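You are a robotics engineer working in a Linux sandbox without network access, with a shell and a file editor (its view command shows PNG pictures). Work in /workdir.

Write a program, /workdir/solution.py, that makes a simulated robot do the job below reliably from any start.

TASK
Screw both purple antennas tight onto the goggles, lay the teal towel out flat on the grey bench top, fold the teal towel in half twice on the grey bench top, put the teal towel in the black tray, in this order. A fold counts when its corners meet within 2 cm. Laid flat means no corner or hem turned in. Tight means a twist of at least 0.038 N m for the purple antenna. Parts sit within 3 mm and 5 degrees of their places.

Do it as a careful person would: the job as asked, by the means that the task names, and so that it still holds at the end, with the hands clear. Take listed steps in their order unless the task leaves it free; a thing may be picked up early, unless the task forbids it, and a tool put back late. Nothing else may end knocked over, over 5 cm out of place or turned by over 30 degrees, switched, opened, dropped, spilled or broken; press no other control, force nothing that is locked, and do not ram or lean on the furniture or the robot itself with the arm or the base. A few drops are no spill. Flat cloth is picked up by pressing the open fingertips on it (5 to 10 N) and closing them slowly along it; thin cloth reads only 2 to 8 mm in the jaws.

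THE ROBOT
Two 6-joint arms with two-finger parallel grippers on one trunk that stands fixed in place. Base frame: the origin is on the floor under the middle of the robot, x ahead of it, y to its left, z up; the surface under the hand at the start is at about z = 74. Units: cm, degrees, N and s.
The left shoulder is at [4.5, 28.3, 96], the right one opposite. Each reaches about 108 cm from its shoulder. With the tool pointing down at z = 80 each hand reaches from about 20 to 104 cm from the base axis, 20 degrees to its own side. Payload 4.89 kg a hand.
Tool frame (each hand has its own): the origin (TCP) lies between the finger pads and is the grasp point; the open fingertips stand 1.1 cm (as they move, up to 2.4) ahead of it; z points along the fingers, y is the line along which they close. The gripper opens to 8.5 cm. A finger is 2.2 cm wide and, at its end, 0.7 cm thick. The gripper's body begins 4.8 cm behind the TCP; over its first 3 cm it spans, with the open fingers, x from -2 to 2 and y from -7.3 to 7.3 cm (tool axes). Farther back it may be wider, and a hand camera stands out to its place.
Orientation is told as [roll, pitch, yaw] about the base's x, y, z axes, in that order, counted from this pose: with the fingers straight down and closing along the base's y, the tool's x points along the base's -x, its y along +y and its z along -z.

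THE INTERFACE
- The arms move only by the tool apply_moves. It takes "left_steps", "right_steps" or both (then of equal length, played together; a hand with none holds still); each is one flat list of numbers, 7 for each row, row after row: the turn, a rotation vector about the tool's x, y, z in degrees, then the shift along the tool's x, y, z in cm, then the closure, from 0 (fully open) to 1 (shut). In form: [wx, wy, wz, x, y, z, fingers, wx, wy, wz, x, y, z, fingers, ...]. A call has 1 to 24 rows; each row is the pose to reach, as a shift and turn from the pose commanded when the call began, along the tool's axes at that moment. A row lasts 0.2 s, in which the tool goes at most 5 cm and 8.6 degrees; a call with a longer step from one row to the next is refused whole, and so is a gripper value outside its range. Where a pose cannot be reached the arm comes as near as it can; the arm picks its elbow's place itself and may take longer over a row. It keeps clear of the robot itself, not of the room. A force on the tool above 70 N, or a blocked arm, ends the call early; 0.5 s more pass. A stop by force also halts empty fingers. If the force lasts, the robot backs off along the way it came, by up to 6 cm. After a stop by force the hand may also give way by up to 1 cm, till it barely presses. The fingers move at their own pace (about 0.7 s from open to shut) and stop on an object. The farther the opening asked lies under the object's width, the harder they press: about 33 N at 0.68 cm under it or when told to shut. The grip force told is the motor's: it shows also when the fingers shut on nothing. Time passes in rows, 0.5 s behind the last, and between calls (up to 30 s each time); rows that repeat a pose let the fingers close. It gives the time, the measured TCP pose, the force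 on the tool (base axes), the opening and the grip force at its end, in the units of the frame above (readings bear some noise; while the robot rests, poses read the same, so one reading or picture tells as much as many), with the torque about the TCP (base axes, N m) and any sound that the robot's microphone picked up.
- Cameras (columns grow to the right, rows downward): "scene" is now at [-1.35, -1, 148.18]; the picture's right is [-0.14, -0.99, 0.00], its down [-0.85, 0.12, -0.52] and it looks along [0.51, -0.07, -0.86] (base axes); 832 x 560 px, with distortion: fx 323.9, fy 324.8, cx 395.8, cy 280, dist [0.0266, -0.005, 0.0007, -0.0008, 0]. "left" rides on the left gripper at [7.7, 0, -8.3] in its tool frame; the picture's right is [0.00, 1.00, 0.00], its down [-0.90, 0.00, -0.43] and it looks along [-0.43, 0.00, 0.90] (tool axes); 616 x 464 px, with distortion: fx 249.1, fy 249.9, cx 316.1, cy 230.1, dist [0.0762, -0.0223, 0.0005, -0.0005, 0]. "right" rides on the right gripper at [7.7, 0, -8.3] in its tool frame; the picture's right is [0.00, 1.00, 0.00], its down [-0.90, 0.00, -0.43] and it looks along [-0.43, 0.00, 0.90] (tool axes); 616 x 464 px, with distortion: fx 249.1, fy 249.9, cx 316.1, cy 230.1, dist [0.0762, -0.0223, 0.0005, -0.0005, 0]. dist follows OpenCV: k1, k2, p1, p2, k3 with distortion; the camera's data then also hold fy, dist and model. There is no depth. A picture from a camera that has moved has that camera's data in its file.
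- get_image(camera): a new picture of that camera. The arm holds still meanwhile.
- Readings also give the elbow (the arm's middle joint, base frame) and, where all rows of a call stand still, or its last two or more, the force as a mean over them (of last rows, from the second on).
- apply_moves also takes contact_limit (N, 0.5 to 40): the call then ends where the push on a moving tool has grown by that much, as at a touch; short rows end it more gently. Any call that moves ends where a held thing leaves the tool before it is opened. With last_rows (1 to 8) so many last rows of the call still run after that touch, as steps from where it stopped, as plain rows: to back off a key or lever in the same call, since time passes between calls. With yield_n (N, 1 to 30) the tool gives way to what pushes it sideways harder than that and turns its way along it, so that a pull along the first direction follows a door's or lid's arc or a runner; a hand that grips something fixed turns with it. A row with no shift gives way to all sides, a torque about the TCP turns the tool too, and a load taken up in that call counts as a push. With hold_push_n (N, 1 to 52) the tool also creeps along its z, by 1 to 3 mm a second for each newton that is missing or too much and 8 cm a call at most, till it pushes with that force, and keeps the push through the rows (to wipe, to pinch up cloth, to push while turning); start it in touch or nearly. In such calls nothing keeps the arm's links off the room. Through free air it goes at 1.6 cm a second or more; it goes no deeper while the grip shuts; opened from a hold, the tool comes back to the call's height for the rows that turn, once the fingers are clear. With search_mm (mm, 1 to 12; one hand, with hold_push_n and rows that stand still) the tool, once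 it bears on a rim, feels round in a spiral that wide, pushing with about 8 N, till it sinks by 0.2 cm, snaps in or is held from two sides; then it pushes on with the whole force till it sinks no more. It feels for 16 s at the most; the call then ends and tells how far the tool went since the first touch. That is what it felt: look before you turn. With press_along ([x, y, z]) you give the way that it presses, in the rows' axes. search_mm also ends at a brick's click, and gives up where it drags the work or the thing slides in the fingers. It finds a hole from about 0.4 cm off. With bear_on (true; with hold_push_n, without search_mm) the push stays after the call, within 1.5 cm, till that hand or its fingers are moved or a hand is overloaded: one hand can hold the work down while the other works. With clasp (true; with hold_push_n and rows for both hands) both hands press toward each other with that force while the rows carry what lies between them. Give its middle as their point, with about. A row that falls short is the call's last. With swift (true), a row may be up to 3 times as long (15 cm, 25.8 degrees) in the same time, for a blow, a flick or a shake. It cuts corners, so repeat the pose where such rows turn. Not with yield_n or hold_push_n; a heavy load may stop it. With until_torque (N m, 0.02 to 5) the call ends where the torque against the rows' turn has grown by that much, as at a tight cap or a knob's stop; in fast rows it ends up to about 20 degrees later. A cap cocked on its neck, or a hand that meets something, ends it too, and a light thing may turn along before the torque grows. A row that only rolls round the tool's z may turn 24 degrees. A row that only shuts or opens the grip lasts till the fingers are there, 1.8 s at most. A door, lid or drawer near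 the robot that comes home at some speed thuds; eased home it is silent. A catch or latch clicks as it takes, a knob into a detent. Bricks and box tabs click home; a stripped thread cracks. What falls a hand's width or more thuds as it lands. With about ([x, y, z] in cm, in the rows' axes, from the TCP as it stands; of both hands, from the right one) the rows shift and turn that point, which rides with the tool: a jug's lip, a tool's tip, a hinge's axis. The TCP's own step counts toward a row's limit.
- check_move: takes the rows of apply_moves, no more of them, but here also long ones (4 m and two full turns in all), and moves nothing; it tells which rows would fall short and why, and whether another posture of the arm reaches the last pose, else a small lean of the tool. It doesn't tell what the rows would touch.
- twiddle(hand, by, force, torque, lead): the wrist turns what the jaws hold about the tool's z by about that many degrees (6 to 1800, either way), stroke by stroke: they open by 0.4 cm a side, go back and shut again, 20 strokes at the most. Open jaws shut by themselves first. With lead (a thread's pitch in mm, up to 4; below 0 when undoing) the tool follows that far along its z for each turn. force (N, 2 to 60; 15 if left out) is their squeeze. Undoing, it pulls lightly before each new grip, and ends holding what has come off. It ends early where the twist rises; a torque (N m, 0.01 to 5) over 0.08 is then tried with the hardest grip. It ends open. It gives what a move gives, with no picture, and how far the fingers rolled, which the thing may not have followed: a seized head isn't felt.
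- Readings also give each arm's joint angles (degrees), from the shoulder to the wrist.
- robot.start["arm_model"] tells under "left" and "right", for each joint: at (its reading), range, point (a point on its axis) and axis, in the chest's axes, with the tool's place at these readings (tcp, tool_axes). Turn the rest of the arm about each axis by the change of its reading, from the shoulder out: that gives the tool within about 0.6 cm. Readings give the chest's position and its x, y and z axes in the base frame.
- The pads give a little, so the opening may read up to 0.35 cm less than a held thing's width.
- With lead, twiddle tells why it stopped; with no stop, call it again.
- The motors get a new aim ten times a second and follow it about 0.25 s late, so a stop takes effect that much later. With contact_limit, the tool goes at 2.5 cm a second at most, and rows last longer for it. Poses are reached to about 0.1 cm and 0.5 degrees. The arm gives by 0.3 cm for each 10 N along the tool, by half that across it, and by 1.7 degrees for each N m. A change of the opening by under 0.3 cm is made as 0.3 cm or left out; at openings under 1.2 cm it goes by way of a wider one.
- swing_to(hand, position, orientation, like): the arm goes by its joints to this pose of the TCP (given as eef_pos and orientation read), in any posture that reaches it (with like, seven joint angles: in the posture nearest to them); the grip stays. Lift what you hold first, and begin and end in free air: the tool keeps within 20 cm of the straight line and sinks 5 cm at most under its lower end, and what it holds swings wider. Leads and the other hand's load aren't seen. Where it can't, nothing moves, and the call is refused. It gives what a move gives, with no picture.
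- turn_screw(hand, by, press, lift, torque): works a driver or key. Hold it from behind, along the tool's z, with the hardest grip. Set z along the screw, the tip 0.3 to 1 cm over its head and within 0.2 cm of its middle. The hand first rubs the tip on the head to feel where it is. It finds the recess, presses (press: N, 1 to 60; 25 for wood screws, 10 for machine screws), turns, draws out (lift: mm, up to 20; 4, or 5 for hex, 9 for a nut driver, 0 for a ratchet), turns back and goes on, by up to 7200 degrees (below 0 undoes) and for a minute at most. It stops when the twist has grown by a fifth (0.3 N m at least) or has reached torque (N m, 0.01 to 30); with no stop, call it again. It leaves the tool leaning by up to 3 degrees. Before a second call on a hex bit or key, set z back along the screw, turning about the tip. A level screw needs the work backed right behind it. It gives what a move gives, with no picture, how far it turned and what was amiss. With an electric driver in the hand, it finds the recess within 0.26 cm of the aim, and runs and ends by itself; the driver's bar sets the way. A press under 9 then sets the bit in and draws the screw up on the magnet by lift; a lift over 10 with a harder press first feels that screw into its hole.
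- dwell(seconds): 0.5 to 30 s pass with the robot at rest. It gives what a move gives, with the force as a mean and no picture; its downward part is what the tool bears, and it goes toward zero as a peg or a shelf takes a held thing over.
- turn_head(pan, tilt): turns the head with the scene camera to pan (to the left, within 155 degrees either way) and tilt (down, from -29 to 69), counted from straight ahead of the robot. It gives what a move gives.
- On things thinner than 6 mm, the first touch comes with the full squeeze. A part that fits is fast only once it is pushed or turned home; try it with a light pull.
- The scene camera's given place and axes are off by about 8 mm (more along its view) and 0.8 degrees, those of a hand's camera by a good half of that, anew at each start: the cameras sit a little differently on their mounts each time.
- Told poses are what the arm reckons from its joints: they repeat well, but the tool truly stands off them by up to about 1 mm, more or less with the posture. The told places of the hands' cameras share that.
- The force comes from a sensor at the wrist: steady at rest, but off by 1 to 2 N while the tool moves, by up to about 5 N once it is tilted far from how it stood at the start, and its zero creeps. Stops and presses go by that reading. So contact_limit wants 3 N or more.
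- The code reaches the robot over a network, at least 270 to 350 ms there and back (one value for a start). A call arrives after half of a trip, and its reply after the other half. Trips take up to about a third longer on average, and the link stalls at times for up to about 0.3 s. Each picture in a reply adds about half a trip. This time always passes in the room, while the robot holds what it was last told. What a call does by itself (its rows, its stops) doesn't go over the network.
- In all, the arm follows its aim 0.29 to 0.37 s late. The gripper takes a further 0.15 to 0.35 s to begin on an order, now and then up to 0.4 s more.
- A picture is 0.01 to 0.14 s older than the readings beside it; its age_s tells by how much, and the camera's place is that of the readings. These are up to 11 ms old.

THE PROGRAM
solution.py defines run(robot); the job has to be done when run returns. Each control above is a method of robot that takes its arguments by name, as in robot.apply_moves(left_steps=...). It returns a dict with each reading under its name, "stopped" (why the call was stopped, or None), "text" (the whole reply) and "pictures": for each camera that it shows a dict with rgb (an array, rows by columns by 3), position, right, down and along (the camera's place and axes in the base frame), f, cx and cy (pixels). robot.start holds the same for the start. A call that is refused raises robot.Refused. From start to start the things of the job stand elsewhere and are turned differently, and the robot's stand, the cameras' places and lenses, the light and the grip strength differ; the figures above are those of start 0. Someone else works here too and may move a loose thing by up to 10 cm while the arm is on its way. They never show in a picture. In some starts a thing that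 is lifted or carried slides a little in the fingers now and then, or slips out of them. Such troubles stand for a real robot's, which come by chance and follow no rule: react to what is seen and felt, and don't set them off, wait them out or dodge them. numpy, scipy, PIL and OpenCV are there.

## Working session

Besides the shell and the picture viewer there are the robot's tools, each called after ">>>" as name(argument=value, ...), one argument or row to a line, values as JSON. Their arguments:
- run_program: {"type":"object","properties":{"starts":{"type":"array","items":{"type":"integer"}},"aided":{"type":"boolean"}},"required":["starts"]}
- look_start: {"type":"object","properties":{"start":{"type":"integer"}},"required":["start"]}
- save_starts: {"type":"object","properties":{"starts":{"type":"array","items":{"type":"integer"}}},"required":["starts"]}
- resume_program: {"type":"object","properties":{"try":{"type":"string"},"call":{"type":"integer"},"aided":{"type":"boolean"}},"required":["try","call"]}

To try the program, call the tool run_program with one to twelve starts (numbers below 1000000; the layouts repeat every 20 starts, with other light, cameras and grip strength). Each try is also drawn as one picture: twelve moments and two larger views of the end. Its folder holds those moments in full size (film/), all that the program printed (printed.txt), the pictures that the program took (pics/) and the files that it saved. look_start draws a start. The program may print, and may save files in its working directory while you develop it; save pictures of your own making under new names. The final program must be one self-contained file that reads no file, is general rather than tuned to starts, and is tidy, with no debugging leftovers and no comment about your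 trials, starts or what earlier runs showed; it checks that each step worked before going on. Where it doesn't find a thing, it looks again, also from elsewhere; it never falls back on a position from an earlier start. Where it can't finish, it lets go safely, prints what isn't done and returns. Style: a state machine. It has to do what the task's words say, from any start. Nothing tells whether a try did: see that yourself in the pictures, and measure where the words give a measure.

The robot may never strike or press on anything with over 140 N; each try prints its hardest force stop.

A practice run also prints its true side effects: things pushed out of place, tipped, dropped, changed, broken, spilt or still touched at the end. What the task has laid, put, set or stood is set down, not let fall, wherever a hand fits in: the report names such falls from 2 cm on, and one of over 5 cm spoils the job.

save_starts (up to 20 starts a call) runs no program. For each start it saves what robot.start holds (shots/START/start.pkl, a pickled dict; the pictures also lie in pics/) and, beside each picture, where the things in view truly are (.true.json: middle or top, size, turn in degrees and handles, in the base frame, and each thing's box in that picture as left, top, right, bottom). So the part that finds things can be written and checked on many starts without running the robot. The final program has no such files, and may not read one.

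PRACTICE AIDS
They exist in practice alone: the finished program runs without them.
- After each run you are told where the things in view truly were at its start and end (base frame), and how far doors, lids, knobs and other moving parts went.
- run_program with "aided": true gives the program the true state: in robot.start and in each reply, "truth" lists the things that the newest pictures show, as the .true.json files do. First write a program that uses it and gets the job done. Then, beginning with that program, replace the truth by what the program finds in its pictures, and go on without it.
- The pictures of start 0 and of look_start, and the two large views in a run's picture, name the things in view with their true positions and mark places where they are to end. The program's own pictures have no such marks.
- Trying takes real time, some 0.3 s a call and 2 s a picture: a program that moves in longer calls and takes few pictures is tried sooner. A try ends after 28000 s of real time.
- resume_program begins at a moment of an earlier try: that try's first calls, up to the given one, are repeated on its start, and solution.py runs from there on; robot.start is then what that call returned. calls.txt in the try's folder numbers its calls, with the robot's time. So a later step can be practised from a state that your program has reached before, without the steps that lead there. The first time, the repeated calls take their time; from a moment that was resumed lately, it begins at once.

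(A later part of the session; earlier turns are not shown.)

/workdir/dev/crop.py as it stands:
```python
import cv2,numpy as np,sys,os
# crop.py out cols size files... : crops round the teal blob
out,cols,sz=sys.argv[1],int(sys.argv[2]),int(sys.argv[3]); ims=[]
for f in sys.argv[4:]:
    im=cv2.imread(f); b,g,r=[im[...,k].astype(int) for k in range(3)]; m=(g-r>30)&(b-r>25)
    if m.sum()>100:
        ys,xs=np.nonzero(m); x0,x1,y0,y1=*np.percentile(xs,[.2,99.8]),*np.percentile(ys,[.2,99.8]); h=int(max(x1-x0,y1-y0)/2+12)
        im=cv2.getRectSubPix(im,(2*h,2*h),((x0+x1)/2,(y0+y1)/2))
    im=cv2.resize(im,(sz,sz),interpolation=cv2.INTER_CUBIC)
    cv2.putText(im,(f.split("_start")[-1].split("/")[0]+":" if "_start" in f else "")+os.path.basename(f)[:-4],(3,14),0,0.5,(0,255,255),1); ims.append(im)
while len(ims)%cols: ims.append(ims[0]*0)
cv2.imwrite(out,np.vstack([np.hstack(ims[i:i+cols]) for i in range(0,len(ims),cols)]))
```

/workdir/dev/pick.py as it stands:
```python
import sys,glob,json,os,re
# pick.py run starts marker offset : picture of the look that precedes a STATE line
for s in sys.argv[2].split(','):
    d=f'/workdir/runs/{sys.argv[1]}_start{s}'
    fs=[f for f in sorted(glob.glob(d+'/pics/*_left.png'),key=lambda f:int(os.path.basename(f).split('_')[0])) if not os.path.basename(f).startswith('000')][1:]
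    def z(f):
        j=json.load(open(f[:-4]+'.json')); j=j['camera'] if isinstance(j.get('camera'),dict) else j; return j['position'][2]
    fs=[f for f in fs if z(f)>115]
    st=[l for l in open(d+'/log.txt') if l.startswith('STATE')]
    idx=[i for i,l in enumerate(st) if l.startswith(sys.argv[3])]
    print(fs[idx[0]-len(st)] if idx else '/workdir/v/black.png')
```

>>> run_program(
  starts=[3,10,11,13,15,16,17,9,1,0,7,6],
  aided=true,
)

```text
start 3: the program ran to its end; ended at 278 s after 132 calls; force stops 0; side effects: pit towel is still touched; picture: runs/039_start3/film.png
truly, at the start (base frame, cm): video goggles middle [45.1, -24.2, 76.6], turned 64.0 degrees; purple antenna middle [64.5, -30.9, 74.8], turned -63.0 degrees; purple antenna middle [68.3, -25.8, 74.8], turned 150.0 degrees; teal towel middle [61.2, -1.1, 76.6], its own corners [[60.4, 1.2, 74.3], [52.7, -9.6, 74.7], [68.4, -9.6, 74.8], [55.0, 10.9, 76.0]], 23% lying open; grey bench top top [64.9, 16.0, 74.0], turned -90.0 degrees; black tray top [48.9, -51.8, 74.4], turned -90.0 degrees; antenna holder middle [58.9, -29.0, 74.9], turned -90.0 degrees; black tray middle [48.9, -51.8, 75.7], turned -90.0 degrees
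truly, at the end (base frame, cm): video goggles middle [45.1, -24.2, 76.6], turned 64.0 degrees; purple antenna middle [64.5, -30.9, 74.8], turned -63.0 degrees; purple antenna middle [68.3, -25.8, 74.8], turned 150.0 degrees; teal towel middle [66.5, 13.7, 77.2], its own corners [[52.8, 18.7, 74.3], [57.1, 23.3, 74.8], [62.2, 18.9, 84.5], [62.0, 19.4, 83.9]], 28% lying open; grey bench top top [64.9, 16.0, 74.0], turned -90.0 degrees; antenna holder middle [58.9, -29.0, 74.9], turned -90.0 degrees
setback 1 a corner of the towel is not where it wa

start 10: the program ran to its end; ended at 241 s after 114 calls; force stops 0; side effects: none; picture: runs/039_start10/film.png
truly, at the start (base frame, cm): video goggles middle [47.6, -18.3, 76.6], turned -73.0 degrees; purple antenna middle [70.5, -28.8, 74.8], turned 92.0 degrees; purple antenna middle [62.9, -32.0, 74.8], turned -2.0 degrees; teal towel middle [59.3, 8.0, 76.6], its own corners [[56.9, 11.1, 74.3], [52.6, -2.2, 74.7], [64.9, 13.5, 74.4], [52.4, 19.3, 74.3]], 25% lying open; grey bench top top [69.9, 21.0, 74.0], turned -90.0 degrees; black tray top [53.9, -46.8, 74.4], turned -90.0 degrees; antenna holder middle [63.9, -24.0, 74.9], turned -90.0 degrees; black tray middle [53.9, -46.8, 75.7], turned -90.0 degrees
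truly, at the end (base frame, cm): video goggles middle [47.6, -18.3, 76.6], turned -73.0 degrees; purple antenna middle [70.5, -28.8, 74.8], turned 92.0 degrees; purple antenna middle [62.9, -32.0, 74.8], turned -2.0 degrees; teal towel middle [55.0, -45.1, 76.3], its own corners [[64.3, -51.5, 78.4], [65.1, -50.9, 77.8], [64.1, -51.9, 74.9], [66.5, -51.5, 75.1]], 23% lying open; grey bench top top [69.9, 21.0, 74.0], turned -90.0 degrees; black tray top [53.9, -46.8, 74.4], turned -90.0 degrees; black tray middle [53.9, -46.8, 75.7], turned -90.0 degrees; antenna holder middle [63.9, -24.0, 74.9], turned -90.0 degrees; folded orange t-shirt middle [54.4, 83.2, 77.1], turned -89.0 degrees
done 1

start 11: the program ran to its end; ended at 235 s after 114 calls; force stops 0; side effects: none; picture: runs/039_start11/film.png
truly, at the start (base frame, cm): video goggles middle [46.4, -28.5, 76.6], turned -39.0 degrees; purple antenna middle [67.4, -41.8, 74.8], turned 39.0 degrees; purple antenna middle [60.3, -33.3, 74.8], turned 178.0 degrees; teal towel middle [56.3, -2.4, 76.4], its own corners [[55.4, 1.5, 74.3], [49.9, -11.6, 74.5], [63.7, -10.6, 77.6], [49.2, 11.2, 74.3]], 25% lying open; grey bench top top [69.9, 11.0, 74.0], turned -90.0 degrees; black tray top [53.9, -56.8, 74.4], turned -90.0 degrees; antenna holder middle [63.9, -34.0, 74.9], turned -90.0 degrees; black tray middle [53.9, -56.8, 75.7], turned -90.0 degrees
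truly, at the end (base frame, cm): video goggles middle [46.4, -28.5, 76.6], turned -39.0 degrees; purple antenna middle [67.4, -41.8, 74.8], turned 39.0 degrees; purple antenna middle [60.3, -33.3, 74.8], turned 178.0 degrees; teal towel middle [54.1, -55.8, 76.0], its own corners [[63.8, -62.4, 76.6], [63.8, -62.6, 77.2], [62.4, -63.7, 74.7], [64.9, -63.9, 74.7]], 24% lying open; grey bench top top [69.9, 11.0, 74.0], turned -90.0 degrees; black tray top [53.9, -56.8, 74.4], turned -90.0 degrees; black tray middle [53.9, -56.8, 75.7], turned -90.0 degrees; antenna holder middle [63.9, -34.0, 74.9], turned -90.0 degrees; folded orange t-shirt middle [54.4, 73.2, 77.1], turned -89.0 degrees; folded orange t-shirt middle [55.2, 73.7, 75.0], turned -91.0 degrees
done 2

start 13: the program ran to its end; ended at 232 s after 109 calls; force stops 1, the hardest at 70 N; side effects: pit towel is still touched; picture: runs/039_start13/film.png
truly, at the start (base frame, cm): video goggles middle [43.9, -18.8, 76.6], turned 122.0 degrees; purple antenna middle [66.5, -29.8, 74.8], turned 18.0 degrees; purple antenna middle [67.0, -21.3, 74.8], turned 93.0 degrees; teal towel middle [55.8, 8.0, 76.5], its own corners [[54.5, 11.2, 74.3], [48.4, -1.1, 74.6], [63.2, -0.5, 75.5], [49.0, 21.0, 74.3]], 25% lying open; grey bench top top [64.9, 21.0, 74.0], turned -90.0 degrees; black tray top [48.9, -46.8, 74.4], turned -90.0 degrees; antenna holder middle [58.9, -24.0, 74.9], turned -90.0 degrees; black tray middle [48.9, -46.8, 75.7], turned -90.0 degrees
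truly, at the end (base frame, cm): video goggles middle [43.9, -18.8, 76.6], turned 122.0 degrees; purple antenna middle [66.5, -29.8, 74.8], turned 18.0 degrees; purple antenna middle [67.0, -21.3, 74.8], turned 93.0 degrees; teal towel middle [65.8, 12.9, 76.7], its own corners [[55.1, 21.1, 74.8], [50.5, 15.9, 74.3], [61.5, 20.5, 84.1], [62.1, 19.8, 84.1]], 30% lying open; grey bench top top [64.9, 21.0, 74.0], turned -90.0 degrees; antenna holder middle [58.9, -24.0, 74.9], turned -90.0 degrees
setback 1 a corner of the towel is not where it wa

start 15: the program ran to its end; ended at 247 s after 113 calls; force stops 0; side effects: none; picture: runs/039_start15/film.png
truly, at the start (base frame, cm): video goggles middle [31.9, -14.1, 76.6], turned 59.0 degrees; purple antenna middle [37.7, -31.7, 74.8], turned -1.0 degrees; purple antenna middle [30.6, -32.5, 74.8], turned 91.0 degrees; teal towel middle [50.1, 7.8, 76.4], its own corners [[48.9, 10.1, 74.3], [41.2, -0.4, 74.9], [56.9, -1.1, 77.0], [43.2, 17.7, 74.3]], 25% lying open; grey bench top top [54.9, 21.0, 74.0], turned -90.0 degrees; black tray top [38.9, -46.8, 74.4], turned -90.0 degrees; antenna holder middle [48.9, -24.0, 74.9], turned -90.0 degrees; black tray middle [38.9, -46.8, 75.7], turned -90.0 degrees
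truly, at the end (base frame, cm): video goggles middle [31.9, -14.1, 76.6], turned 59.0 degrees; purple antenna middle [37.7, -31.7, 74.8], turned -1.0 degrees; purple antenna middle [30.6, -32.5, 74.8], turned 91.0 degrees; teal towel middle [39.9, -46.4, 76.2], its own corners [[50.4, -51.6, 75.6], [50.1, -51.7, 76.2], [48.6, -53.9, 74.7], [50.9, -53.3, 74.7]], 24% lying open; grey bench top top [54.9, 21.0, 74.0], turned -90.0 degrees; black tray top [38.9, -46.8, 74.4], turned -90.0 degrees; black tray middle [38.9, -46.8, 75.7], turned -90.0 degrees; antenna holder middle [48.9, -24.0, 74.9], turned -90.0 degrees; folded orange t-shirt middle [40.2, 83.7, 75.0], turned -91.0 degrees
done 4

start 16: the program ran to its end; ended at 230 s after 113 calls; force stops 1, the hardest at 70 N; side effects: none; picture: runs/039_start16/film.png
truly, at the start (base frame, cm): video goggles middle [39.0, -25.7, 76.6], turned 105.0 degrees; purple antenna middle [56.0, -24.4, 74.8], turned -120.0 degrees; purple antenna middle [48.7, -41.6, 74.8], turned 94.0 degrees; teal towel middle [45.8, -9.3, 76.7], its own corners [[45.2, -7.4, 74.3], [36.9, -17.2, 74.8], [54.7, -9.9, 76.0], [40.6, 4.2, 74.3]], 23% lying open; grey bench top top [59.9, 11.0, 74.0], turned -90.0 degrees; black tray top [43.9, -56.8, 74.4], turned -90.0 degrees; black tray middle [43.9, -56.8, 75.7], turned -90.0 degrees; antenna holder middle [53.9, -34.0, 74.9], turned -90.0 degrees
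truly, at the end (base frame, cm): video goggles middle [39.0, -25.7, 76.6], turned 105.0 degrees; purple antenna middle [56.0, -24.4, 74.8], turned -120.0 degrees; purple antenna middle [48.7, -41.6, 74.8], turned 94.0 degrees; teal towel middle [43.4, -54.4, 76.6], its own corners [[53.7, -61.4, 76.7], [54.0, -61.0, 77.2], [39.9, -58.9, 74.7], [56.4, -61.8, 75.4]], 22% lying open; grey bench top top [59.9, 11.0, 74.0], turned -90.0 degrees; black tray top [44.1, -56.7, 74.4], turned -90.0 degrees; black tray middle [44.1, -56.7, 75.7], turned -90.0 degrees; folded orange t-shirt middle [44.3, 73.2, 77.1], turned -89.0 degrees; antenna holder middle [53.9, -34.0, 74.9], turned -90.0 degrees; folded orange t-shirt middle [45.2, 73.7, 75.0], turned -91.0 degrees
done 5

start 17: the program ran to its end; ended at 217 s after 112 calls; force stops 1, the hardest at 70 N; side effects: pit towel is still touched; picture: runs/039_start17/film.png
truly, at the start (base frame, cm): video goggles middle [35.4, -25.6, 76.6], turned 1.0 degrees; purple antenna middle [46.6, -14.6, 74.8], turned 60.0 degrees; purple antenna middle [57.6, -21.0, 74.8], turned 7.0 degrees; teal towel middle [53.0, -1.1, 76.6], its own corners [[52.4, 1.2, 74.3], [44.0, -9.0, 74.7], [60.8, -0.2, 75.3], [49.3, 14.2, 74.3]], 25% lying open; grey bench top top [59.9, 21.0, 74.0], turned -90.0 degrees; black tray top [43.9, -46.8, 74.4], turned -90.0 degrees; antenna holder middle [53.9, -24.0, 74.9], turned -90.0 degrees; black tray middle [43.9, -46.8, 75.7], turned -90.0 degrees
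truly, at the end (base frame, cm): video goggles middle [35.4, -25.6, 76.6], turned 1.0 degrees; purple antenna middle [46.6, -14.6, 74.8], turned 60.0 degrees; purple antenna middle [57.6, -21.0, 74.8], turned 7.0 degrees; teal towel middle [64.2, 13.4, 76.8], its own corners [[61.5, 20.4, 84.3], [61.5, 19.9, 84.2], [52.1, 21.7, 74.3], [47.6, 17.1, 74.3]], 31% lying open; grey bench top top [59.9, 21.0, 74.0], turned -90.0 degrees; antenna holder middle [53.9, -24.0, 74.9], turned -90.0 degrees
setback 1 a corner of the towel is not where it wa

start 9: the program ran to its end; ended at 183 s after 91 calls; force stops 0; side effects: pit towel is still touched; picture: runs/039_start9/film.png
truly, at the start (base frame, cm): video goggles middle [41.3, -12.8, 76.6], turned 125.0 degrees; purple antenna middle [65.5, -11.7, 74.8], turned -101.0 degrees; purple antenna middle [65.2, -23.1, 74.8], turned -47.0 degrees; teal towel middle [59.8, 7.8, 76.5], its own corners [[59.6, 10.8, 74.3], [50.8, 0.2, 74.6], [67.2, 10.9, 75.0], [56.1, 22.1, 74.3]], 24% lying open; grey bench top top [64.9, 26.0, 74.0], turned -90.0 degrees; black tray top [48.9, -41.8, 74.4], turned -90.0 degrees; antenna holder middle [58.9, -19.0, 74.9], turned -90.0 degrees; black tray middle [48.9, -41.8, 75.7], turned -90.0 degrees
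truly, at the end (base frame, cm): video goggles middle [41.3, -12.8, 76.6], turned 125.0 degrees; purple antenna middle [65.5, -11.7, 74.8], turned -101.0 degrees; purple antenna middle [65.2, -23.1, 74.8], turned -47.0 degrees; teal towel middle [64.5, 15.3, 76.8], its own corners [[61.3, 20.8, 84.5], [61.4, 20.5, 85.4], [52.9, 23.0, 74.3], [49.0, 21.9, 74.3]], 30% lying open; grey bench top top [64.9, 26.0, 74.0], turned -90.0 degrees; antenna holder middle [58.9, -19.0, 74.9], turned -90.0 degrees
setback 1 a corner of the towel is not where it wa

start 1: the program ran to its end; ended at 267 s after 127 calls; force stops 0; side effects: pit towel is still touched; picture: runs/039_start1/film.png
truly, at the start (base frame, cm): video goggles middle [41.7, -35.2, 76.6], turned 88.0 degrees; purple antenna middle [50.4, -43.4, 74.8], turned 168.0 degrees; purple antenna middle [33.3, -27.5, 74.8], turned -95.0 degrees; teal towel middle [51.1, -10.5, 76.5], its own corners [[49.5, -8.0, 74.3], [43.7, -19.6, 74.9], [57.8, -6.9, 74.3], [43.0, 0.7, 74.3]], 24% lying open; grey bench top top [59.9, 11.0, 74.0], turned -90.0 degrees; black tray top [43.9, -56.8, 74.4], turned -90.0 degrees; antenna holder middle [53.9, -34.0, 74.9], turned -90.0 degrees; black tray middle [43.9, -56.8, 75.7], turned -90.0 degrees
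truly, at the end (base frame, cm): video goggles middle [41.7, -35.2, 76.6], turned 88.0 degrees; purple antenna middle [50.4, -43.4, 74.8], turned 168.0 degrees; purple antenna middle [33.3, -27.5, 74.8], turned -95.0 degrees; teal towel middle [66.7, 14.5, 77.1], its own corners [[51.1, 17.6, 74.5], [57.2, 24.3, 75.2], [61.6, 20.4, 85.1], [61.5, 20.8, 83.5]], 30% lying open; grey bench top top [59.9, 11.0, 74.0], turned -90.0 degrees; antenna holder middle [53.9, -34.0, 74.9], turned -90.0 degrees
setback 1 a corner of the towel is not where it wa

start 0: the program ran to its end; ended at 219 s after 110 calls; force stops 0; side effects: pit towel is still touched; picture: runs/039_start0/film.png
truly, at the start (base frame, cm): video goggles middle [31.5, -10.3, 76.6], turned 123.0 degrees; purple antenna middle [56.8, -22.8, 74.8], turned 45.0 degrees; purple antenna middle [51.7, -28.4, 74.8], turned 152.0 degrees; teal towel middle [47.5, 4.2, 76.1], its own corners [[45.8, 6.1, 74.3], [38.9, -5.5, 74.7], [64.9, 5.4, 74.3], [40.1, 15.3, 75.2]], 32% lying open; grey bench top top [54.9, 26.0, 74.0], turned -90.0 degrees; black tray top [38.9, -41.8, 74.4], turned -90.0 degrees; antenna holder middle [48.9, -19.0, 74.9], turned -90.0 degrees; black tray middle [38.9, -41.8, 75.7], turned -90.0 degrees
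truly, at the end (base frame, cm): video goggles middle [31.5, -10.3, 76.6], turned 123.0 degrees; purple antenna middle [56.8, -22.8, 74.8], turned 45.0 degrees; purple antenna middle [51.7, -28.4, 74.8], turned 152.0 degrees; teal towel middle [68.1, 16.6, 77.5], its own corners [[60.9, 21.8, 86.0], [60.6, 21.2, 84.5], [54.9, 18.8, 74.3], [61.5, 28.2, 74.5]], 28% lying open; grey bench top top [54.9, 26.0, 74.0], turned -90.0 degrees; antenna holder middle [48.9, -19.0, 74.9], turned -90.0 degrees
setback 1 a corner of the towel is not where it wa

start 7: the program ran to its end; ended at 239 s after 117 calls; force stops 0; side effects: pit towel is still touched; picture: runs/039_start7/film.png
truly, at the start (base frame, cm): video goggles middle [40.3, -16.4, 76.6], turned -66.0 degrees; purple antenna middle [61.2, -15.4, 74.8], turned -148.0 degrees; purple antenna middle [63.6, -30.1, 74.8], turned 36.0 degrees; teal towel middle [56.4, -2.0, 76.4], its own corners [[54.9, 0.9, 74.3], [48.9, -10.9, 75.0], [63.9, -0.2, 74.3], [48.6, 9.6, 74.3]], 24% lying open; grey bench top top [64.9, 21.0, 74.0], turned -90.0 degrees; black tray top [48.9, -46.8, 74.4], turned -90.0 degrees; antenna holder middle [58.9, -24.0, 74.9], turned -90.0 degrees; black tray middle [48.9, -46.8, 75.7], turned -90.0 degrees
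truly, at the end (base frame, cm): video goggles middle [40.3, -16.4, 76.6], turned -66.0 degrees; purple antenna middle [61.2, -15.4, 74.8], turned -148.0 degrees; purple antenna middle [63.6, -30.1, 74.8], turned 36.0 degrees; teal towel middle [66.5, 15.9, 76.9], its own corners [[60.7, 20.0, 84.8], [61.2, 19.8, 85.4], [57.2, 25.4, 74.3], [54.0, 23.8, 74.3]], 28% lying open; grey bench top top [64.9, 21.0, 74.0], turned -90.0 degrees; antenna holder middle [58.9, -24.0, 74.9], turned -90.0 degrees
setback 1 a corner of the towel is not where it wa

start 6: the program ran to its end; ended at 351 s after 170 calls; force stops 0; side effects: none; picture: runs/039_start6/film.png
truly, at the start (base frame, cm): video goggles middle [35.1, -13.2, 76.6], turned -1.0 degrees; purple antenna middle [56.4, -17.9, 74.8], turned -121.0 degrees; purple antenna middle [54.5, -13.9, 74.8], turned -132.0 degrees; teal towel middle [47.1, 2.4, 76.3], its own corners [[46.2, 4.3, 74.3], [39.3, -5.7, 74.6], [57.4, -4.8, 77.1], [40.4, 15.1, 74.3]], 24% lying open; grey bench top top [54.9, 26.0, 74.0], turned -90.0 degrees; black tray top [38.9, -41.8, 74.4], turned -90.0 degrees; antenna holder middle [48.9, -19.0, 74.9], turned -90.0 degrees; black tray middle [38.9, -41.8, 75.7], turned -90.0 degrees
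truly, at the end (base frame, cm): video goggles middle [35.1, -13.2, 76.6], turned -1.0 degrees; purple antenna middle [56.4, -17.9, 74.8], turned -121.0 degrees; purple antenna middle [54.5, -13.9, 74.8], turned -132.0 degrees; teal towel middle [40.1, -41.1, 76.3], its own corners [[49.3, -47.8, 75.0], [50.8, -47.6, 75.2], [50.2, -47.0, 76.0], [50.6, -47.7, 77.1]], 23% lying open; grey bench top top [54.9, 26.0, 74.0], turned -90.0 degrees; black tray top [38.9, -41.8, 74.4], turned -90.0 degrees; black tray middle [38.9, -41.8, 75.7], turned -90.0 degrees; antenna holder middle [48.9, -19.0, 74.9], turned -90.0 degrees
done 11
```

```bash
cd /workdir; for s in 3 10 11 13 15 16 17 9 1 0 7 6; do echo "== $s"; grep -E "^(variant|FOLD1|GRIP|HANG|FAR|BACK|SET |FOLD2|SGRIP|FREE)" runs/039_start$s/log.txt | cut -c1-130 | sed "s/'bite.*far2'//"; done;  python3 dev/crop.py v/a.png 5 320 $(python3 dev/pick.py 039 10,11,15,16,6 "STATE 1") $(python3 dev/pick.py 039 10,11,15,16,6 "STATE 2") $(for s in 10 11 15 16 6; do ls runs/039_start$s/pics/*_right.png | sort -t/ -k4 -n | tail -1; done) $(for s in 3 13 17 9 0; do ls runs/039_start$s/pics/*_scene.png | sort -t/ -k4 -n | tail -1; done)
```

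```text
== 3
variant 0 {'far': 28.5, 'lean': 22, : 40, 'depth': 3.2} 40.0 -6.0422020512197
FOLD1 Ln(-0.4 -0.8 1.1) Lf(-0.3 0.1 0.3) Rn(3.4 -42.6 2.3) Rf(3.9 -43.3 0.3) m43.6 (0.52, 76.3)
GRIP 4o(1.5 1.4 3.3) 3i(0.8 1.1 2.6) 2i(-3.6 41.7 0.3) 1o(-3.6 40.8 1.0) m40.8 (0.46, 79.7)
HANG 4o(-0.3 -1.7 46.4) 3i(-0.5 -1.3 45.7) 2i(-1.9 -0.5 5.3) 1o(2.7 3.5 8.4) m6.1 (0.07, 122.4)
FAR 4o(14.2 -1.1 17.4) 3i(14.0 -0.6 16.8) 2i(-16.2 -1.3 0.3) 1o(-11.9 3.2 0.9) m30.4 (0.38, 93.5)
BACK 4o(3.7 -1.2 10.5) 3i(3.5 -0.7 9.9) 2i(-5.7 -1.4 0.3) 1o(-1.4 3.2 0.8) m9.4 (0.28, 86.5)
== 10
variant 1 {'far': 30.5, 'lean': 22, : 40, 'depth': 3.2} 40.0 0.1011368750383621
FOLD1 Ln(0.3 -0.1 1.6) Lf(-0.2 0.2 0.3) Rn(0.1 -42.8 1.1) Rf(0.0 -43.4 0.6) m43.6 (0.51, 76.1)
GRIP 4o(1.6 1.2 3.5) 3i(1.3 1.5 3.9) 2i(0.1 42.6 0.4) 1o(0.7 42.3 1.5) m41.4 (0.47, 79.0)
HANG 4o(-0.5 1.3 46.6) 3i(-0.1 1.2 46.9) 2i(-0.7 -3.7 3.8) 1o(1.3 1.3 6.3) m5.4 (0.08, 122.3)
FAR 4o(14.2 0.2 17.6) 3i(14.7 0.1 18.0) 2i(-16.2 -1.6 0.5) 1o(-12.6 1.2 0.3) m30.9 (0.36, 93.6)
BACK 4o(3.8 0.2 10.7) 3i(4.1 0.1 11.1) 2i(-5.7 -1.4 0.4) 1o(-2.1 1.3 0.3) m9.9 (0.27, 86.6)
SET 4o(1.2 -1.3 2.0) 3i(1.5 -1.3 2.4) 2i(-2.2 -1.5 0.6) 1o(1.5 1.2 0.3) m4.6 (0.26, 78.6)
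FOLD2 4o(0.8 -1.8 2.2) 3i(1.0 -0.9 2.7) 2i(-2.2 -1.5 0.5) 1o(1.5 1.2 0.3) m4.6 (0.26, 78.6)
SGRIP 4o(-1.0 0.5 6.3) 3i(-1.0 0.8 6.6) 2i(-2.9 1.4 3.2) 1o(-1.5 1.5 3.1) m2.1 (0.22, 81.5)
FREE 4o(1.3 -0.9 3.8) 3i(0.5 -1.5 4.4) 2i(2.7 -1.5 1.1) 1o(0.3 -1.9 0.9) m2.4 (0.23, 79.3)
== 11
variant 2 {'far': 28.5, 'lean': 30, : 40, 'depth': 3.2} 40.0 -11.382814025575044
FOLD1 Ln(-0.2 -0.2 1.4) Lf(-0.1 0.3 0.5) Rn(-2.4 -42.9 1.0) Rf(-2.6 -43.3 0.5) m43.7 (0.52, 76.0)
GRIP 4o(0.7 0.3 3.3) 3i(0.0 0.3 3.2) 2i(1.9 42.4 0.5) 1o(1.8 41.9 1.4) m42.1 (0.48, 78.6)
HANG 4o(-1.5 -0.6 46.6) 3i(-1.5 -0.2 46.2) 2i(0.4 0.0 5.5) 1o(2.5 0.8 6.7) m4.2 (0.07, 121.4)
FAR 4o(13.8 -0.9 17.5) 3i(13.8 -0.4 17.1) 2i(-15.2 0.4 0.6) 1o(-12.6 0.9 0.3) m29.0 (0.37, 92.6)
BACK 4o(3.4 -0.9 10.7) 3i(3.4 -0.4 10.3) 2i(-4.6 0.4 0.6) 1o(-2.0 0.8 0.3) m8.1 (0.28, 85.6)
SET 4o(0.4 -0.7 2.0) 3i(0.4 -0.2 1.6) 2i(-1.4 0.5 0.4) 1o(1.1 0.8 0.3) m2.5 (0.26, 77.5)
FOLD2 4o(0.1 -0.4 2.8) 3i(0.4 -0.2 2.3) 2i(-0.6 1.3 0.7) 1o(1.9 1.6 0.3) m2.7 (0.27, 77.5)
SGRIP 4o(-0.8 0.4 6.6) 3i(-0.7 0.8 6.3) 2i(-2.1 2.2 3.7) 1o(-0.8 0.9 3.3) m2.2 (0.23, 82.0)
FREE 4o(1.0 -0.6 3.2) 3i(1.0 -0.4 2.6) 2i(2.1 -1.9 0.7) 1o(-0.4 -1.7 0.7) m2.5 (0.24, 78.1)
== 13
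variant 3 {'far': 30.5, 'lean': 30, : 40, 'depth': 3.2} 40.0 -0.8786897303598309
FOLD1 Ln(-0.1 -0.3 0.9) Lf(-0.3 0.1 0.3) Rn(-0.1 -42.9 0.9) Rf(-0.4 -43.6 0.3) m43.7 (0.52, 76.0)
GRIP 4o(1.2 0.9 2.9) 3i(0.5 0.2 2.6) 2i(0.3 42.7 0.3) 1o(0.6 42.2 0.9) m42.5 (0.47, 79.1)
HANG 4o(-0.5 0.5 46.0) 3i(-1.2 1.2 45.9) 2i(0.0 -2.6 3.7) 1o(1.6 1.0 6.1) m4.0 (0.08, 121.9)
FAR 4o(15.3 0.5 17.1) 3i(14.7 1.1 17.1) 2i(-17.3 -3.4 0.3) 1o(-12.7 1.8 0.8) m32.8 (0.4, 93.0)
BACK 4o(4.8 0.5 10.2) 3i(4.2 1.2 10.1) 2i(-6.8 -3.4 0.3) 1o(-2.2 1.8 0.8) m12.2 (0.3, 86.1)
== 15
variant 4 {'far': 28.5, 'lean': 22, : 36, 'depth': 3.2} 40.0 3.862596057043996
FOLD1 Ln(-0.3 -0.3 1.3) Lf(-0.0 0.4 0.3) Rn(-2.0 -43.1 0.9) Rf(-2.0 -43.5 0.3) m43.9 (0.52, 76.0)
GRIP 4o(1.2 0.5 3.4) 3i(0.5 0.6 3.3) 2i(2.2 42.7 0.3) 1o(2.0 42.0 1.4) m42.2 (0.47, 78.9)
HANG 4o(-1.4 -0.4 47.0) 3i(-1.4 -0.2 46.5) 2i(1.0 -0.3 5.4) 1o(1.8 0.9 6.9) m3.5 (0.07, 121.9)
FAR 4o(13.7 -0.6 17.9) 3i(13.7 -0.3 17.4) 2i(-15.2 -0.3 1.1) 1o(-12.3 1.2 0.3) m28.9 (0.36, 93.2)
BACK 4o(5.2 -0.5 11.1) 3i(5.3 -0.3 10.6) 2i(-6.6 -0.3 1.1) 1o(-3.7 1.2 0.3) m11.9 (0.29, 86.2)
SET 4o(0.6 -1.0 2.5) 3i(0.6 -0.8 2.0) 2i(-1.7 -0.4 0.6) 1o(1.1 1.1 0.3) m3.2 (0.26, 77.7)
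FOLD2 4o(0.1 -1.3 2.8) 3i(0.1 -0.8 2.5) 2i(-1.6 -0.3 0.7) 1o(1.2 1.1 0.3) m3.1 (0.26, 77.9)
SGRIP 4o(-0.9 0.8 6.6) 3i(-0.9 1.4 6.0) 2i(-2.1 2.4 4.7) 1o(-1.4 1.4 3.0) m2.0 (0.22, 81.2)
FREE 4o(1.9 -0.4 2.2) 3i(2.2 -0.3 1.6) 2i(2.7 -2.0 0.7) 1o(0.4 -2.6 0.7) m2.9 (0.24, 78.6)
== 16
variant 5 {'far': 30.5, 'lean': 22, : 36, 'depth': 3.2} 40.0 -7.253040526997236
FOLD1 Ln(-0.1 -0.1 0.9) Lf(-0.3 0.3 0.3) Rn(-3.2 -42.8 1.0) Rf(-3.6 -42.8 0.5) m43.2 (0.52, 76.0)
GRIP 4o(0.6 0.2 3.7) 3i(0.0 0.2 3.4) 2i(2.8 42.1 0.3) 1o(3.1 41.6 0.9) m42.0 (0.47, 79.1)
HANG 4o(-0.7 -0.1 47.1) 3i(-0.8 0.2 46.6) 2i(0.8 -0.7 5.0) 1o(0.8 0.6 7.5) m1.8 (0.07, 121.4)
FAR 4o(13.1 -0.9 18.4) 3i(13.0 -0.6 17.9) 2i(-16.1 -0.4 0.8) 1o(-10.2 1.9 0.9) m29.2 (0.34, 92.7)
BACK 4o(4.6 -1.0 11.3) 3i(4.6 -0.6 10.8) 2i(-7.5 -0.5 0.7) 1o(-1.8 2.0 0.8) m12.2 (0.3, 85.7)
SET 4o(0.4 -0.5 2.7) 3i(0.4 -0.2 2.2) 2i(-2.6 -0.1 0.8) 1o(3.2 2.4 0.7) m6.3 (0.26, 79.8)
FOLD2 4o(0.2 -0.8 2.8) 3i(0.0 -0.7 2.2) 2i(-2.5 0.0 0.7) 1o(3.2 2.5 0.7) m6.2 (0.27, 79.6)
SGRIP 4o(-0.3 -0.1 5.4) 3i(-0.1 0.2 5.4) 2i(-1.9 1.5 2.0) 1o(1.0 1.1 0.7) m2.9 (0.23, 80.2)
FREE 4o(-0.2 -0.3 3.2) 3i(-0.5 -0.7 2.7) 2i(2.2 -1.1 1.4) 1o(-14.3 1.8 0.7) m16.8 (0.22, 81.1)
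== 17
variant 6 {'far': 28.5, 'lean': 30, : 36, 'depth': 3.2} 40.0 -8.517119191866037
FOLD1 Ln(-0.5 -0.3 2.6) Lf(0.1 0.5 0.3) Rn(-3.8 -42.2 0.9) Rf(-3.9 -42.9 0.3) m43.6 (0.51, 76.6)
GRIP 4o(0.9 0.3 2.9) 3i(0.1 0.5 3.1) 2i(3.8 42.3 0.3) 1o(3.7 41.7 2.1) m42.1 (0.47, 78.7)
HANG 4o(-1.2 0.0 46.2) 3i(-1.2 0.6 46.2) 2i(-0.6 -2.4 4.2) 1o(2.9 1.8 6.6) m5.5 (0.08, 121.7)
FAR 4o(14.3 0.1 17.1) 3i(14.3 0.7 17.1) 2i(-16.6 -2.7 0.3) 1o(-12.1 1.9 0.3) m31.1 (0.38, 93.1)
BACK 4o(5.8 0.1 10.3) 3i(5.8 0.7 10.3) 2i(-8.1 -2.7 0.3) 1o(-3.6 1.9 0.3) m14.3 (0.31, 86.0)
== 9
variant 7 {'far': 30.5, 'lean': 30, : 36, 'depth': 3.2} 40.0 5.0230019402929065
FOLD1 Ln(0.1 -0.2 1.5) Lf(-0.1 0.4 0.4) Rn(-2.1 -42.7 1.0) Rf(-2.4 -43.3 0.5) m43.8 (0.52, 76.1)
GRIP 4o(0.5 0.1 4.1) 3i(0.0 0.1 3.5) 2i(1.7 42.2 0.4) 1o(2.0 41.6 1.5) m42.1 (0.47, 78.9)
HANG 4o(-2.0 -0.8 47.3) 3i(-2.1 -0.5 46.4) 2i(1.2 0.1 5.8) 1o(2.9 1.2 7.0) m5.3 (0.07, 121.6)
FAR 4o(13.7 -1.1 18.3) 3i(13.6 -0.8 17.5) 2i(-15.5 0.4 0.3) 1o(-11.7 1.5 0.3) m29.2 (0.37, 92.7)
BACK 4o(5.2 -1.0 11.4) 3i(5.1 -0.7 10.5) 2i(-7.1 0.4 0.3) 1o(-3.2 1.5 0.3) m12.5 (0.3, 85.8)
== 1
variant 8 {'far': 28.5, 'lean': 22, : 40, 'depth': 3.2} 40.0 -16.605238887635778
FOLD1 Ln(0.1 -0.2 0.9) Lf(-0.2 0.2 0.3) Rn(1.1 -42.7 1.7) Rf(1.0 -43.5 0.4) m43.7 (0.52, 76.1)
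GRIP 4o(0.9 0.6 3.8) 3i(0.3 0.7 2.4) 2i(-1.3 42.4 0.3) 1o(-0.9 42.0 0.9) m41.9 (0.47, 79.9)
HANG 4o(-0.4 -0.5 46.9) 3i(-0.5 -0.1 45.6) 2i(1.2 -1.7 4.1) 1o(-0.3 2.1 8.2) m4.1 (0.08, 122.1)
FAR 4o(14.3 -0.4 17.9) 3i(14.1 -0.1 16.6) 2i(-17.2 -3.1 0.5) 1o(-11.1 3.6 1.2) m31.6 (0.38, 93.5)
BACK 4o(3.8 -0.4 11.0) 3i(3.6 0.0 9.5) 2i(-6.8 -3.2 0.5) 1o(-0.6 3.5 1.2) m10.9 (0.3, 86.4)
== 0
variant 9 {'far': 30.5, 'lean': 22, : 40, 'depth': 3.2} 40.0 7.590941156007315
FOLD1 Ln(0.0 -0.6 1.1) Lf(-0.2 0.2 0.3) Rn(2.3 -42.2 2.3) Rf(3.9 -43.4 1.2) m43.8 (0.5, 77.4)
GRIP 4o(-0.2 -0.2 4.8) 3i(0.5 -0.4 3.4) 2i(-4.7 41.2 0.3) 1o(-4.4 40.5 1.0) m41.9 (0.46, 80.1)
HANG 4o(-0.0 -0.6 47.9) 3i(-0.3 -1.2 46.5) 2i(1.6 -1.7 5.2) 1o(-1.2 3.5 11.8) m5.9 (0.08, 123.1)
FAR 4o(11.9 -0.7 18.8) 3i(11.6 -1.3 17.3) 2i(-15.0 -3.7 0.3) 1o(-8.4 5.7 0.5) m27.1 (0.37, 93.9)
BACK 4o(1.4 -0.7 12.0) 3i(1.1 -1.3 10.5) 2i(-4.5 -3.7 0.3) 1o(2.1 5.7 0.5) m11.5 (0.28, 87.1)
== 7
variant 10 {'far': 28.5, 'lean': 30, : 40, 'depth': 3.2} 40.0 1.8080408421142327
FOLD1 Ln(-0.9 -0.8 1.9) Lf(-1.3 -0.2 0.7) Rn(-4.2 -42.1 0.6) Rf(-3.6 -43.2 0.8) m43.1 (0.52, 76.2)
GRIP 4o(0.4 -0.1 3.9) 3i(0.3 0.1 4.5) 2i(3.1 41.8 0.7) 1o(3.5 41.1 1.7) m42.0 (0.46, 79.4)
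HANG 4o(-3.1 -2.3 46.7) 3i(-2.6 -2.5 47.3) 2i(2.3 1.3 6.4) 1o(3.2 3.4 8.1) m8.5 (0.06, 122.3)
FAR 4o(12.9 -2.2 17.7) 3i(13.4 -2.4 18.3) 2i(-14.8 1.6 0.3) 1o(-11.6 3.2 0.3) m28.5 (0.37, 93.5)
BACK 4o(2.4 -2.2 10.8) 3i(2.9 -2.4 11.4) 2i(-4.3 1.6 0.3) 1o(-1.1 3.2 0.3) m8.2 (0.28, 86.5)
== 6
variant 11 {'far': 30.5, 'lean': 30, : 40, 'depth': 3.2} 40.0 2.750383780047578
FOLD1 Ln(-0.3 0.0 0.8) Lf(-0.1 0.1 0.3) Rn(-0.1 -42.7 1.5) Rf(0.7 -43.4 0.3) m43.5 (0.51, 76.1)
GRIP 4o(0.4 -0.0 3.5) 3i(0.1 0.7 2.6) 2i(-0.3 42.0 0.3) 1o(-0.5 41.8 0.8) m42.0 (0.46, 79.3)
HANG 4o(-2.1 -0.9 46.6) 3i(-1.9 -0.9 45.2) 2i(-0.2 0.0 6.2) 1o(4.1 1.7 7.3) m6.7 (0.08, 122.0)
FAR 4o(13.3 -0.7 17.7) 3i(13.6 -0.8 16.2) 2i(-14.9 -0.2 0.7) 1o(-12.1 1.7 0.8) m28.5 (0.36, 93.4)
BACK 4o(2.8 -0.7 10.8) 3i(3.1 -0.8 9.4) 2i(-4.4 -0.2 0.7) 1o(-1.6 1.7 0.8) m7.5 (0.26, 86.3)
SET 4o(0.1 -0.6 2.2) 3i(0.5 -0.7 0.7) 2i(-1.8 -0.8 0.3) 1o(1.0 1.1 0.3) m3.4 (0.25, 78.3)
FOLD2 4o(-0.1 0.2 2.0) 3i(-0.3 -1.2 1.4) 2i(-1.8 -0.9 0.6) 1o(1.0 1.1 0.8) m3.4 (0.26, 78.1)
SGRIP 4o(-1.3 1.6 6.4) 3i(-0.8 1.1 5.4) 2i(-2.1 1.6 4.2) 1o(-1.1 1.8 4.3) m1.4 (0.21, 81.5)
FREE 4o(3.2 -1.5 3.1) 3i(2.8 -0.8 2.0) 2i(3.4 -1.4 1.2) 1o(1.9 -1.6 1.0) m1.5 (0.23, 78.9)
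```

View /workdir/v/a.png

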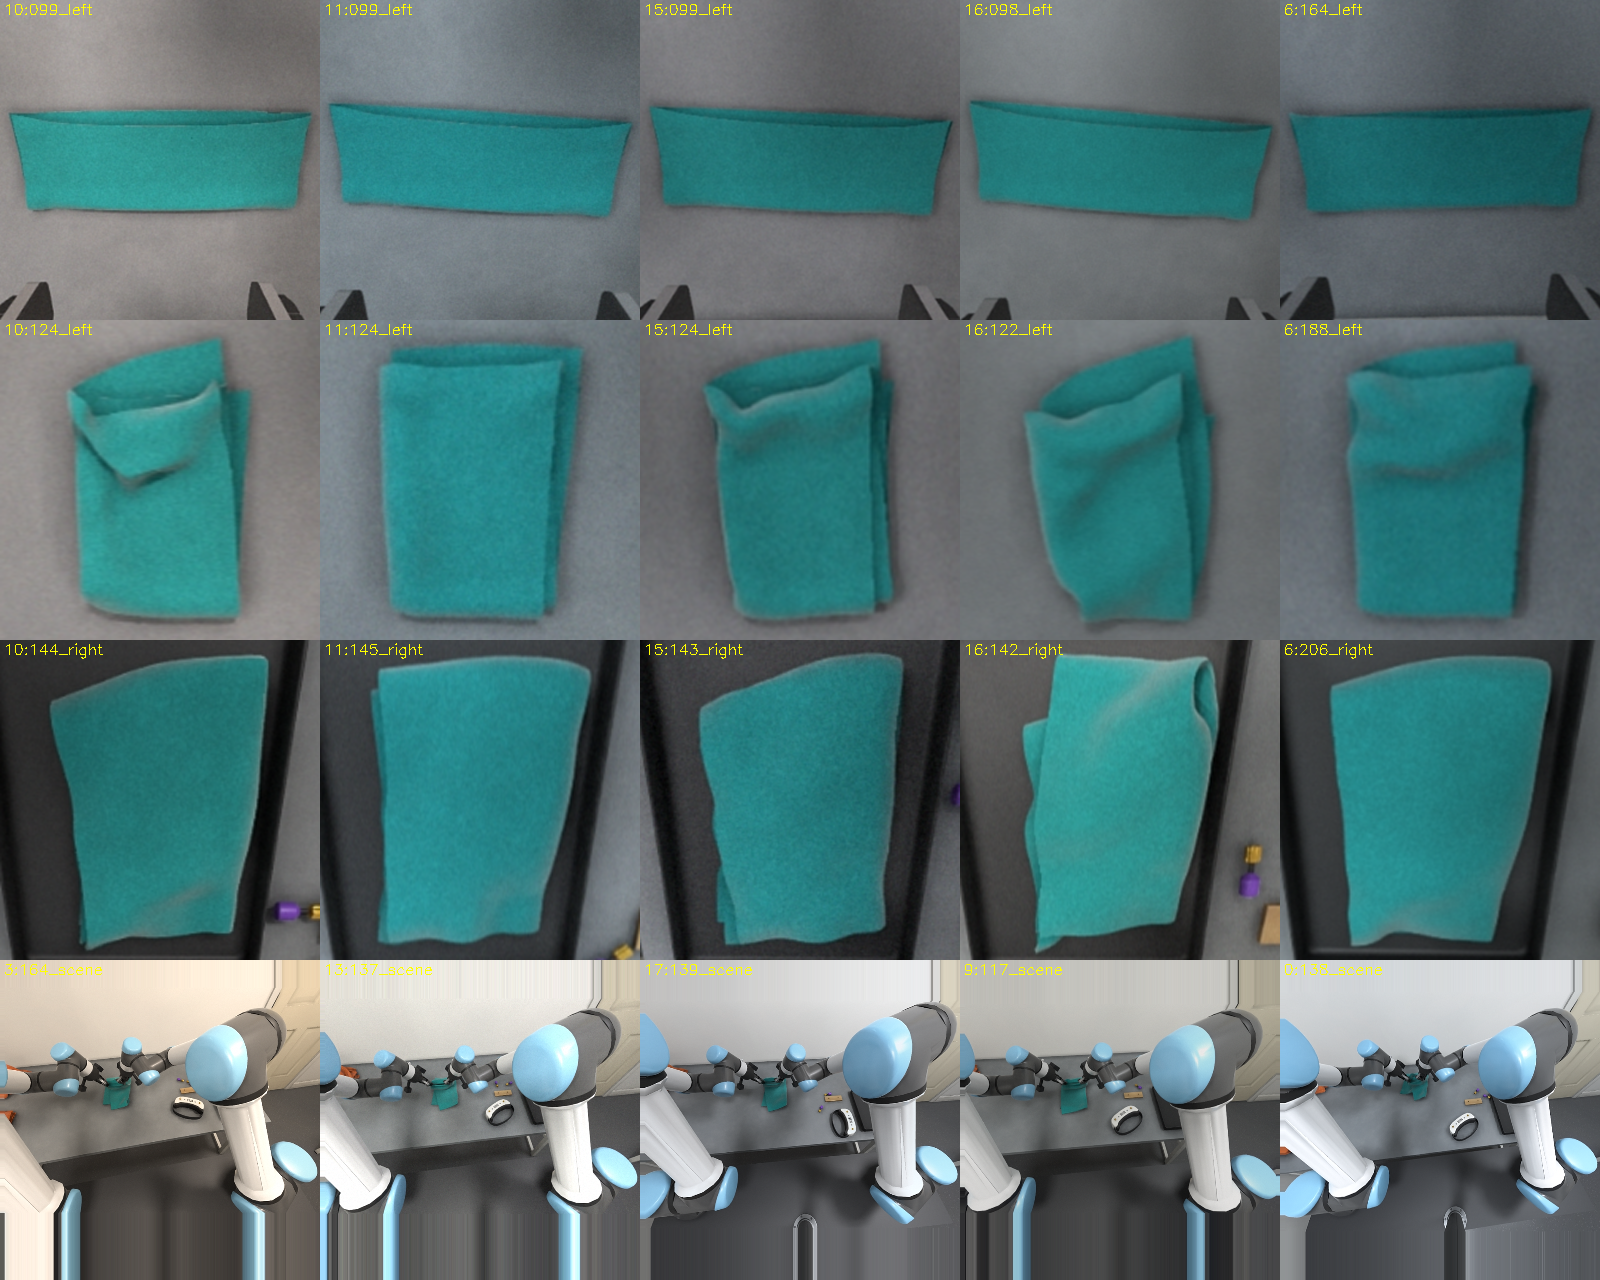

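```bash
cd /workdir; for r in 037 038 039; do for d in runs/${r}_start*; do if grep -q "^PQ right . 4" $d/log.txt; then echo "$d $(grep -B1 '^PQ right . 4' $d/log.txt | cut -c1-62 | tr '\n' ' ') $(grep ^FREE $d/log.txt | grep -oE '(max |m)[0-9.]+ ')  ref: $(grep -B1 '^PQ left 0 2 {' $d/log.txt | head -1)"; fi; done; done
```

```text
runs/037_start0   press ['-0.22 2.4'] PQ right 0 4 {'right': 2.3} ang 90 w 0.36 along -1.5 lat 0.0 z  max 16.8   ref:   press ['-0.14 4.4', '-0.17 3.6']
runs/037_start1   press ['0.00 6.6'] PQ right 0 4 {'right': 2.3} ang 90 w 0.76 along -1.1 lat -0.2   max 13.1   ref:   press ['-0.04 3.0', '-0.17 3.0']
runs/037_start10   press ['0.00 2.5'] PQ right 0 4 {'right': 2.3} ang 90 w 0.60 along -0.4 lat -0.0   max 2.7   ref:   press ['0.00 2.4', '0.00 2.9']
runs/037_start11   press ['-0.20 2.7'] PQ right 0 4 {'right': 2.3} ang 90 w 0.47 along -0.0 lat -0.0   max 21.6   ref:   press ['-0.83 3.7', '-0.12 4.4']
runs/037_start15   press ['0.00 3.7'] PQ right 0 4 {'right': 2.3} ang 90 w 0.88 along -1.9 lat 0.2 z  max 0.9   ref:   press ['-0.17 4.2', '-0.11 5.4']
runs/037_start16   press ['-0.20 5.7'] PQ right 0 4 {'right': 2.3} ang 90 w 0.41 along -0.8 lat -0.1   max 15.5   ref:   press ['0.00 2.7', '0.00 6.0']
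runs/037_start17   press ['-0.40 4.6'] PQ right 0 4 {'right': 2.3} ang 90 w 0.64 along 0.1 lat -0.2 z  max 33.0   ref:   press ['-0.14 4.2', '-0.12 3.3']
runs/037_start3   press ['-0.22 4.7'] PQ right 0 4 {'right': 2.3} ang 90 w 0.68 along -0.1 lat -0.2   max 21.4   ref:   press ['-0.16 5.0', '-0.17 3.7']
runs/038_start0   press ['0.00 4.9'] PQ right 0 4 {'right': 3.3} ang 90 w 0.79 along -0.5 lat -0.1   max 17.9   ref:   press ['-0.14 4.7', '-0.06 3.3']
runs/038_start1   press ['0.27 9.7'] PQ right 0 4 {'right': 5.0} ang 90 w 1.23 along -2.4 lat -0.5   max 20.6   ref:   press ['0.00 2.4', '0.00 3.1']
runs/038_start11   press ['0.00 9.1'] PQ right 0 4 {'right': 5.0} ang 90 w 1.25 along -2.8 lat -0.4   max 5.2   ref:   press ['-0.11 2.4', '-0.08 3.0']
runs/038_start13   press ['-0.17 6.1'] PQ right 0 4 {'right': 3.3} ang 90 w 0.88 along -1.4 lat -0.2   max 17.0   ref:   press ['-0.17 4.3', '-0.06 2.9']
runs/038_start15   press ['0.00 8.1'] PQ right 0 4 {'right': 4.2} ang 90 w 1.55 along -2.0 lat 0.0 z  max 2.1   ref:   press ['-0.06 2.6', '-0.09 4.8']
runs/038_start16   press ['0.00 9.0'] PQ right 0 4 {'right': 5.0} ang 90 w 1.32 along -1.3 lat -0.5   max 2.2   ref:   press ['-0.13 4.3', '0.00 3.8']
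runs/038_start17   press ['-0.52 5.3'] PQ right 0 4 {'right': 3.3} ang 90 w 0.84 along -1.1 lat 0.1 z  max 24.8   ref:   press ['-0.11 5.0', '-0.11 3.3']
runs/038_start3   press ['-0.28 5.4'] PQ right 0 4 {'right': 3.3} ang 90 w 0.72 along -1.1 lat 0.1 z  max 25.2   ref:   press ['-0.17 4.4', '-0.14 3.5']
runs/038_start6   press ['0.34 9.2'] PQ right 0 4 {'right': 5.0} ang 90 w 1.32 along -1.4 lat 0.6 z  max 3.5   ref:   press ['-0.03 3.4', '-0.16 2.9']
runs/038_start7   press ['0.00 5.9'] PQ right 0 4 {'right': 4.2} ang 90 w 1.27 along -1.4 lat -0.5   max 5.1   ref:   press ['-0.06 2.8', '-0.15 3.8']
runs/039_start10   press ['-0.09 5.9'] PQ right 0 4 {'right': 3.2} ang 90 w 0.81 along -1.2 lat -0.3   m2.4   ref:   press ['-0.19 4.9', '-0.17 4.3']
runs/039_start11   press ['-0.19 5.3'] PQ right 0 4 {'right': 3.2} ang 90 w 0.90 along -1.3 lat -0.0   m2.5   ref:   press ['-0.11 5.7', '-0.02 3.5']
runs/039_start15   press ['0.00 6.5'] PQ right 0 4 {'right': 3.2} ang 90 w 1.04 along -1.7 lat 0.4 z  m2.9   ref:   press ['-0.16 4.7', '-0.11 2.2']
runs/039_start16   press ['0.00 6.5'] PQ right 0 4 {'right': 3.2} ang 90 w 0.65 along -0.4 lat 0.1 z  m16.8   ref:   press ['0.00 4.0', '0.00 3.2']
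runs/039_start6   press ['0.00 4.9'] PQ right 0 4 {'right': 3.2} ang 90 w 1.05 along -1.5 lat 0.0 z  m1.5   ref:   press ['0.00 3.9', '-0.14 4.8']
```

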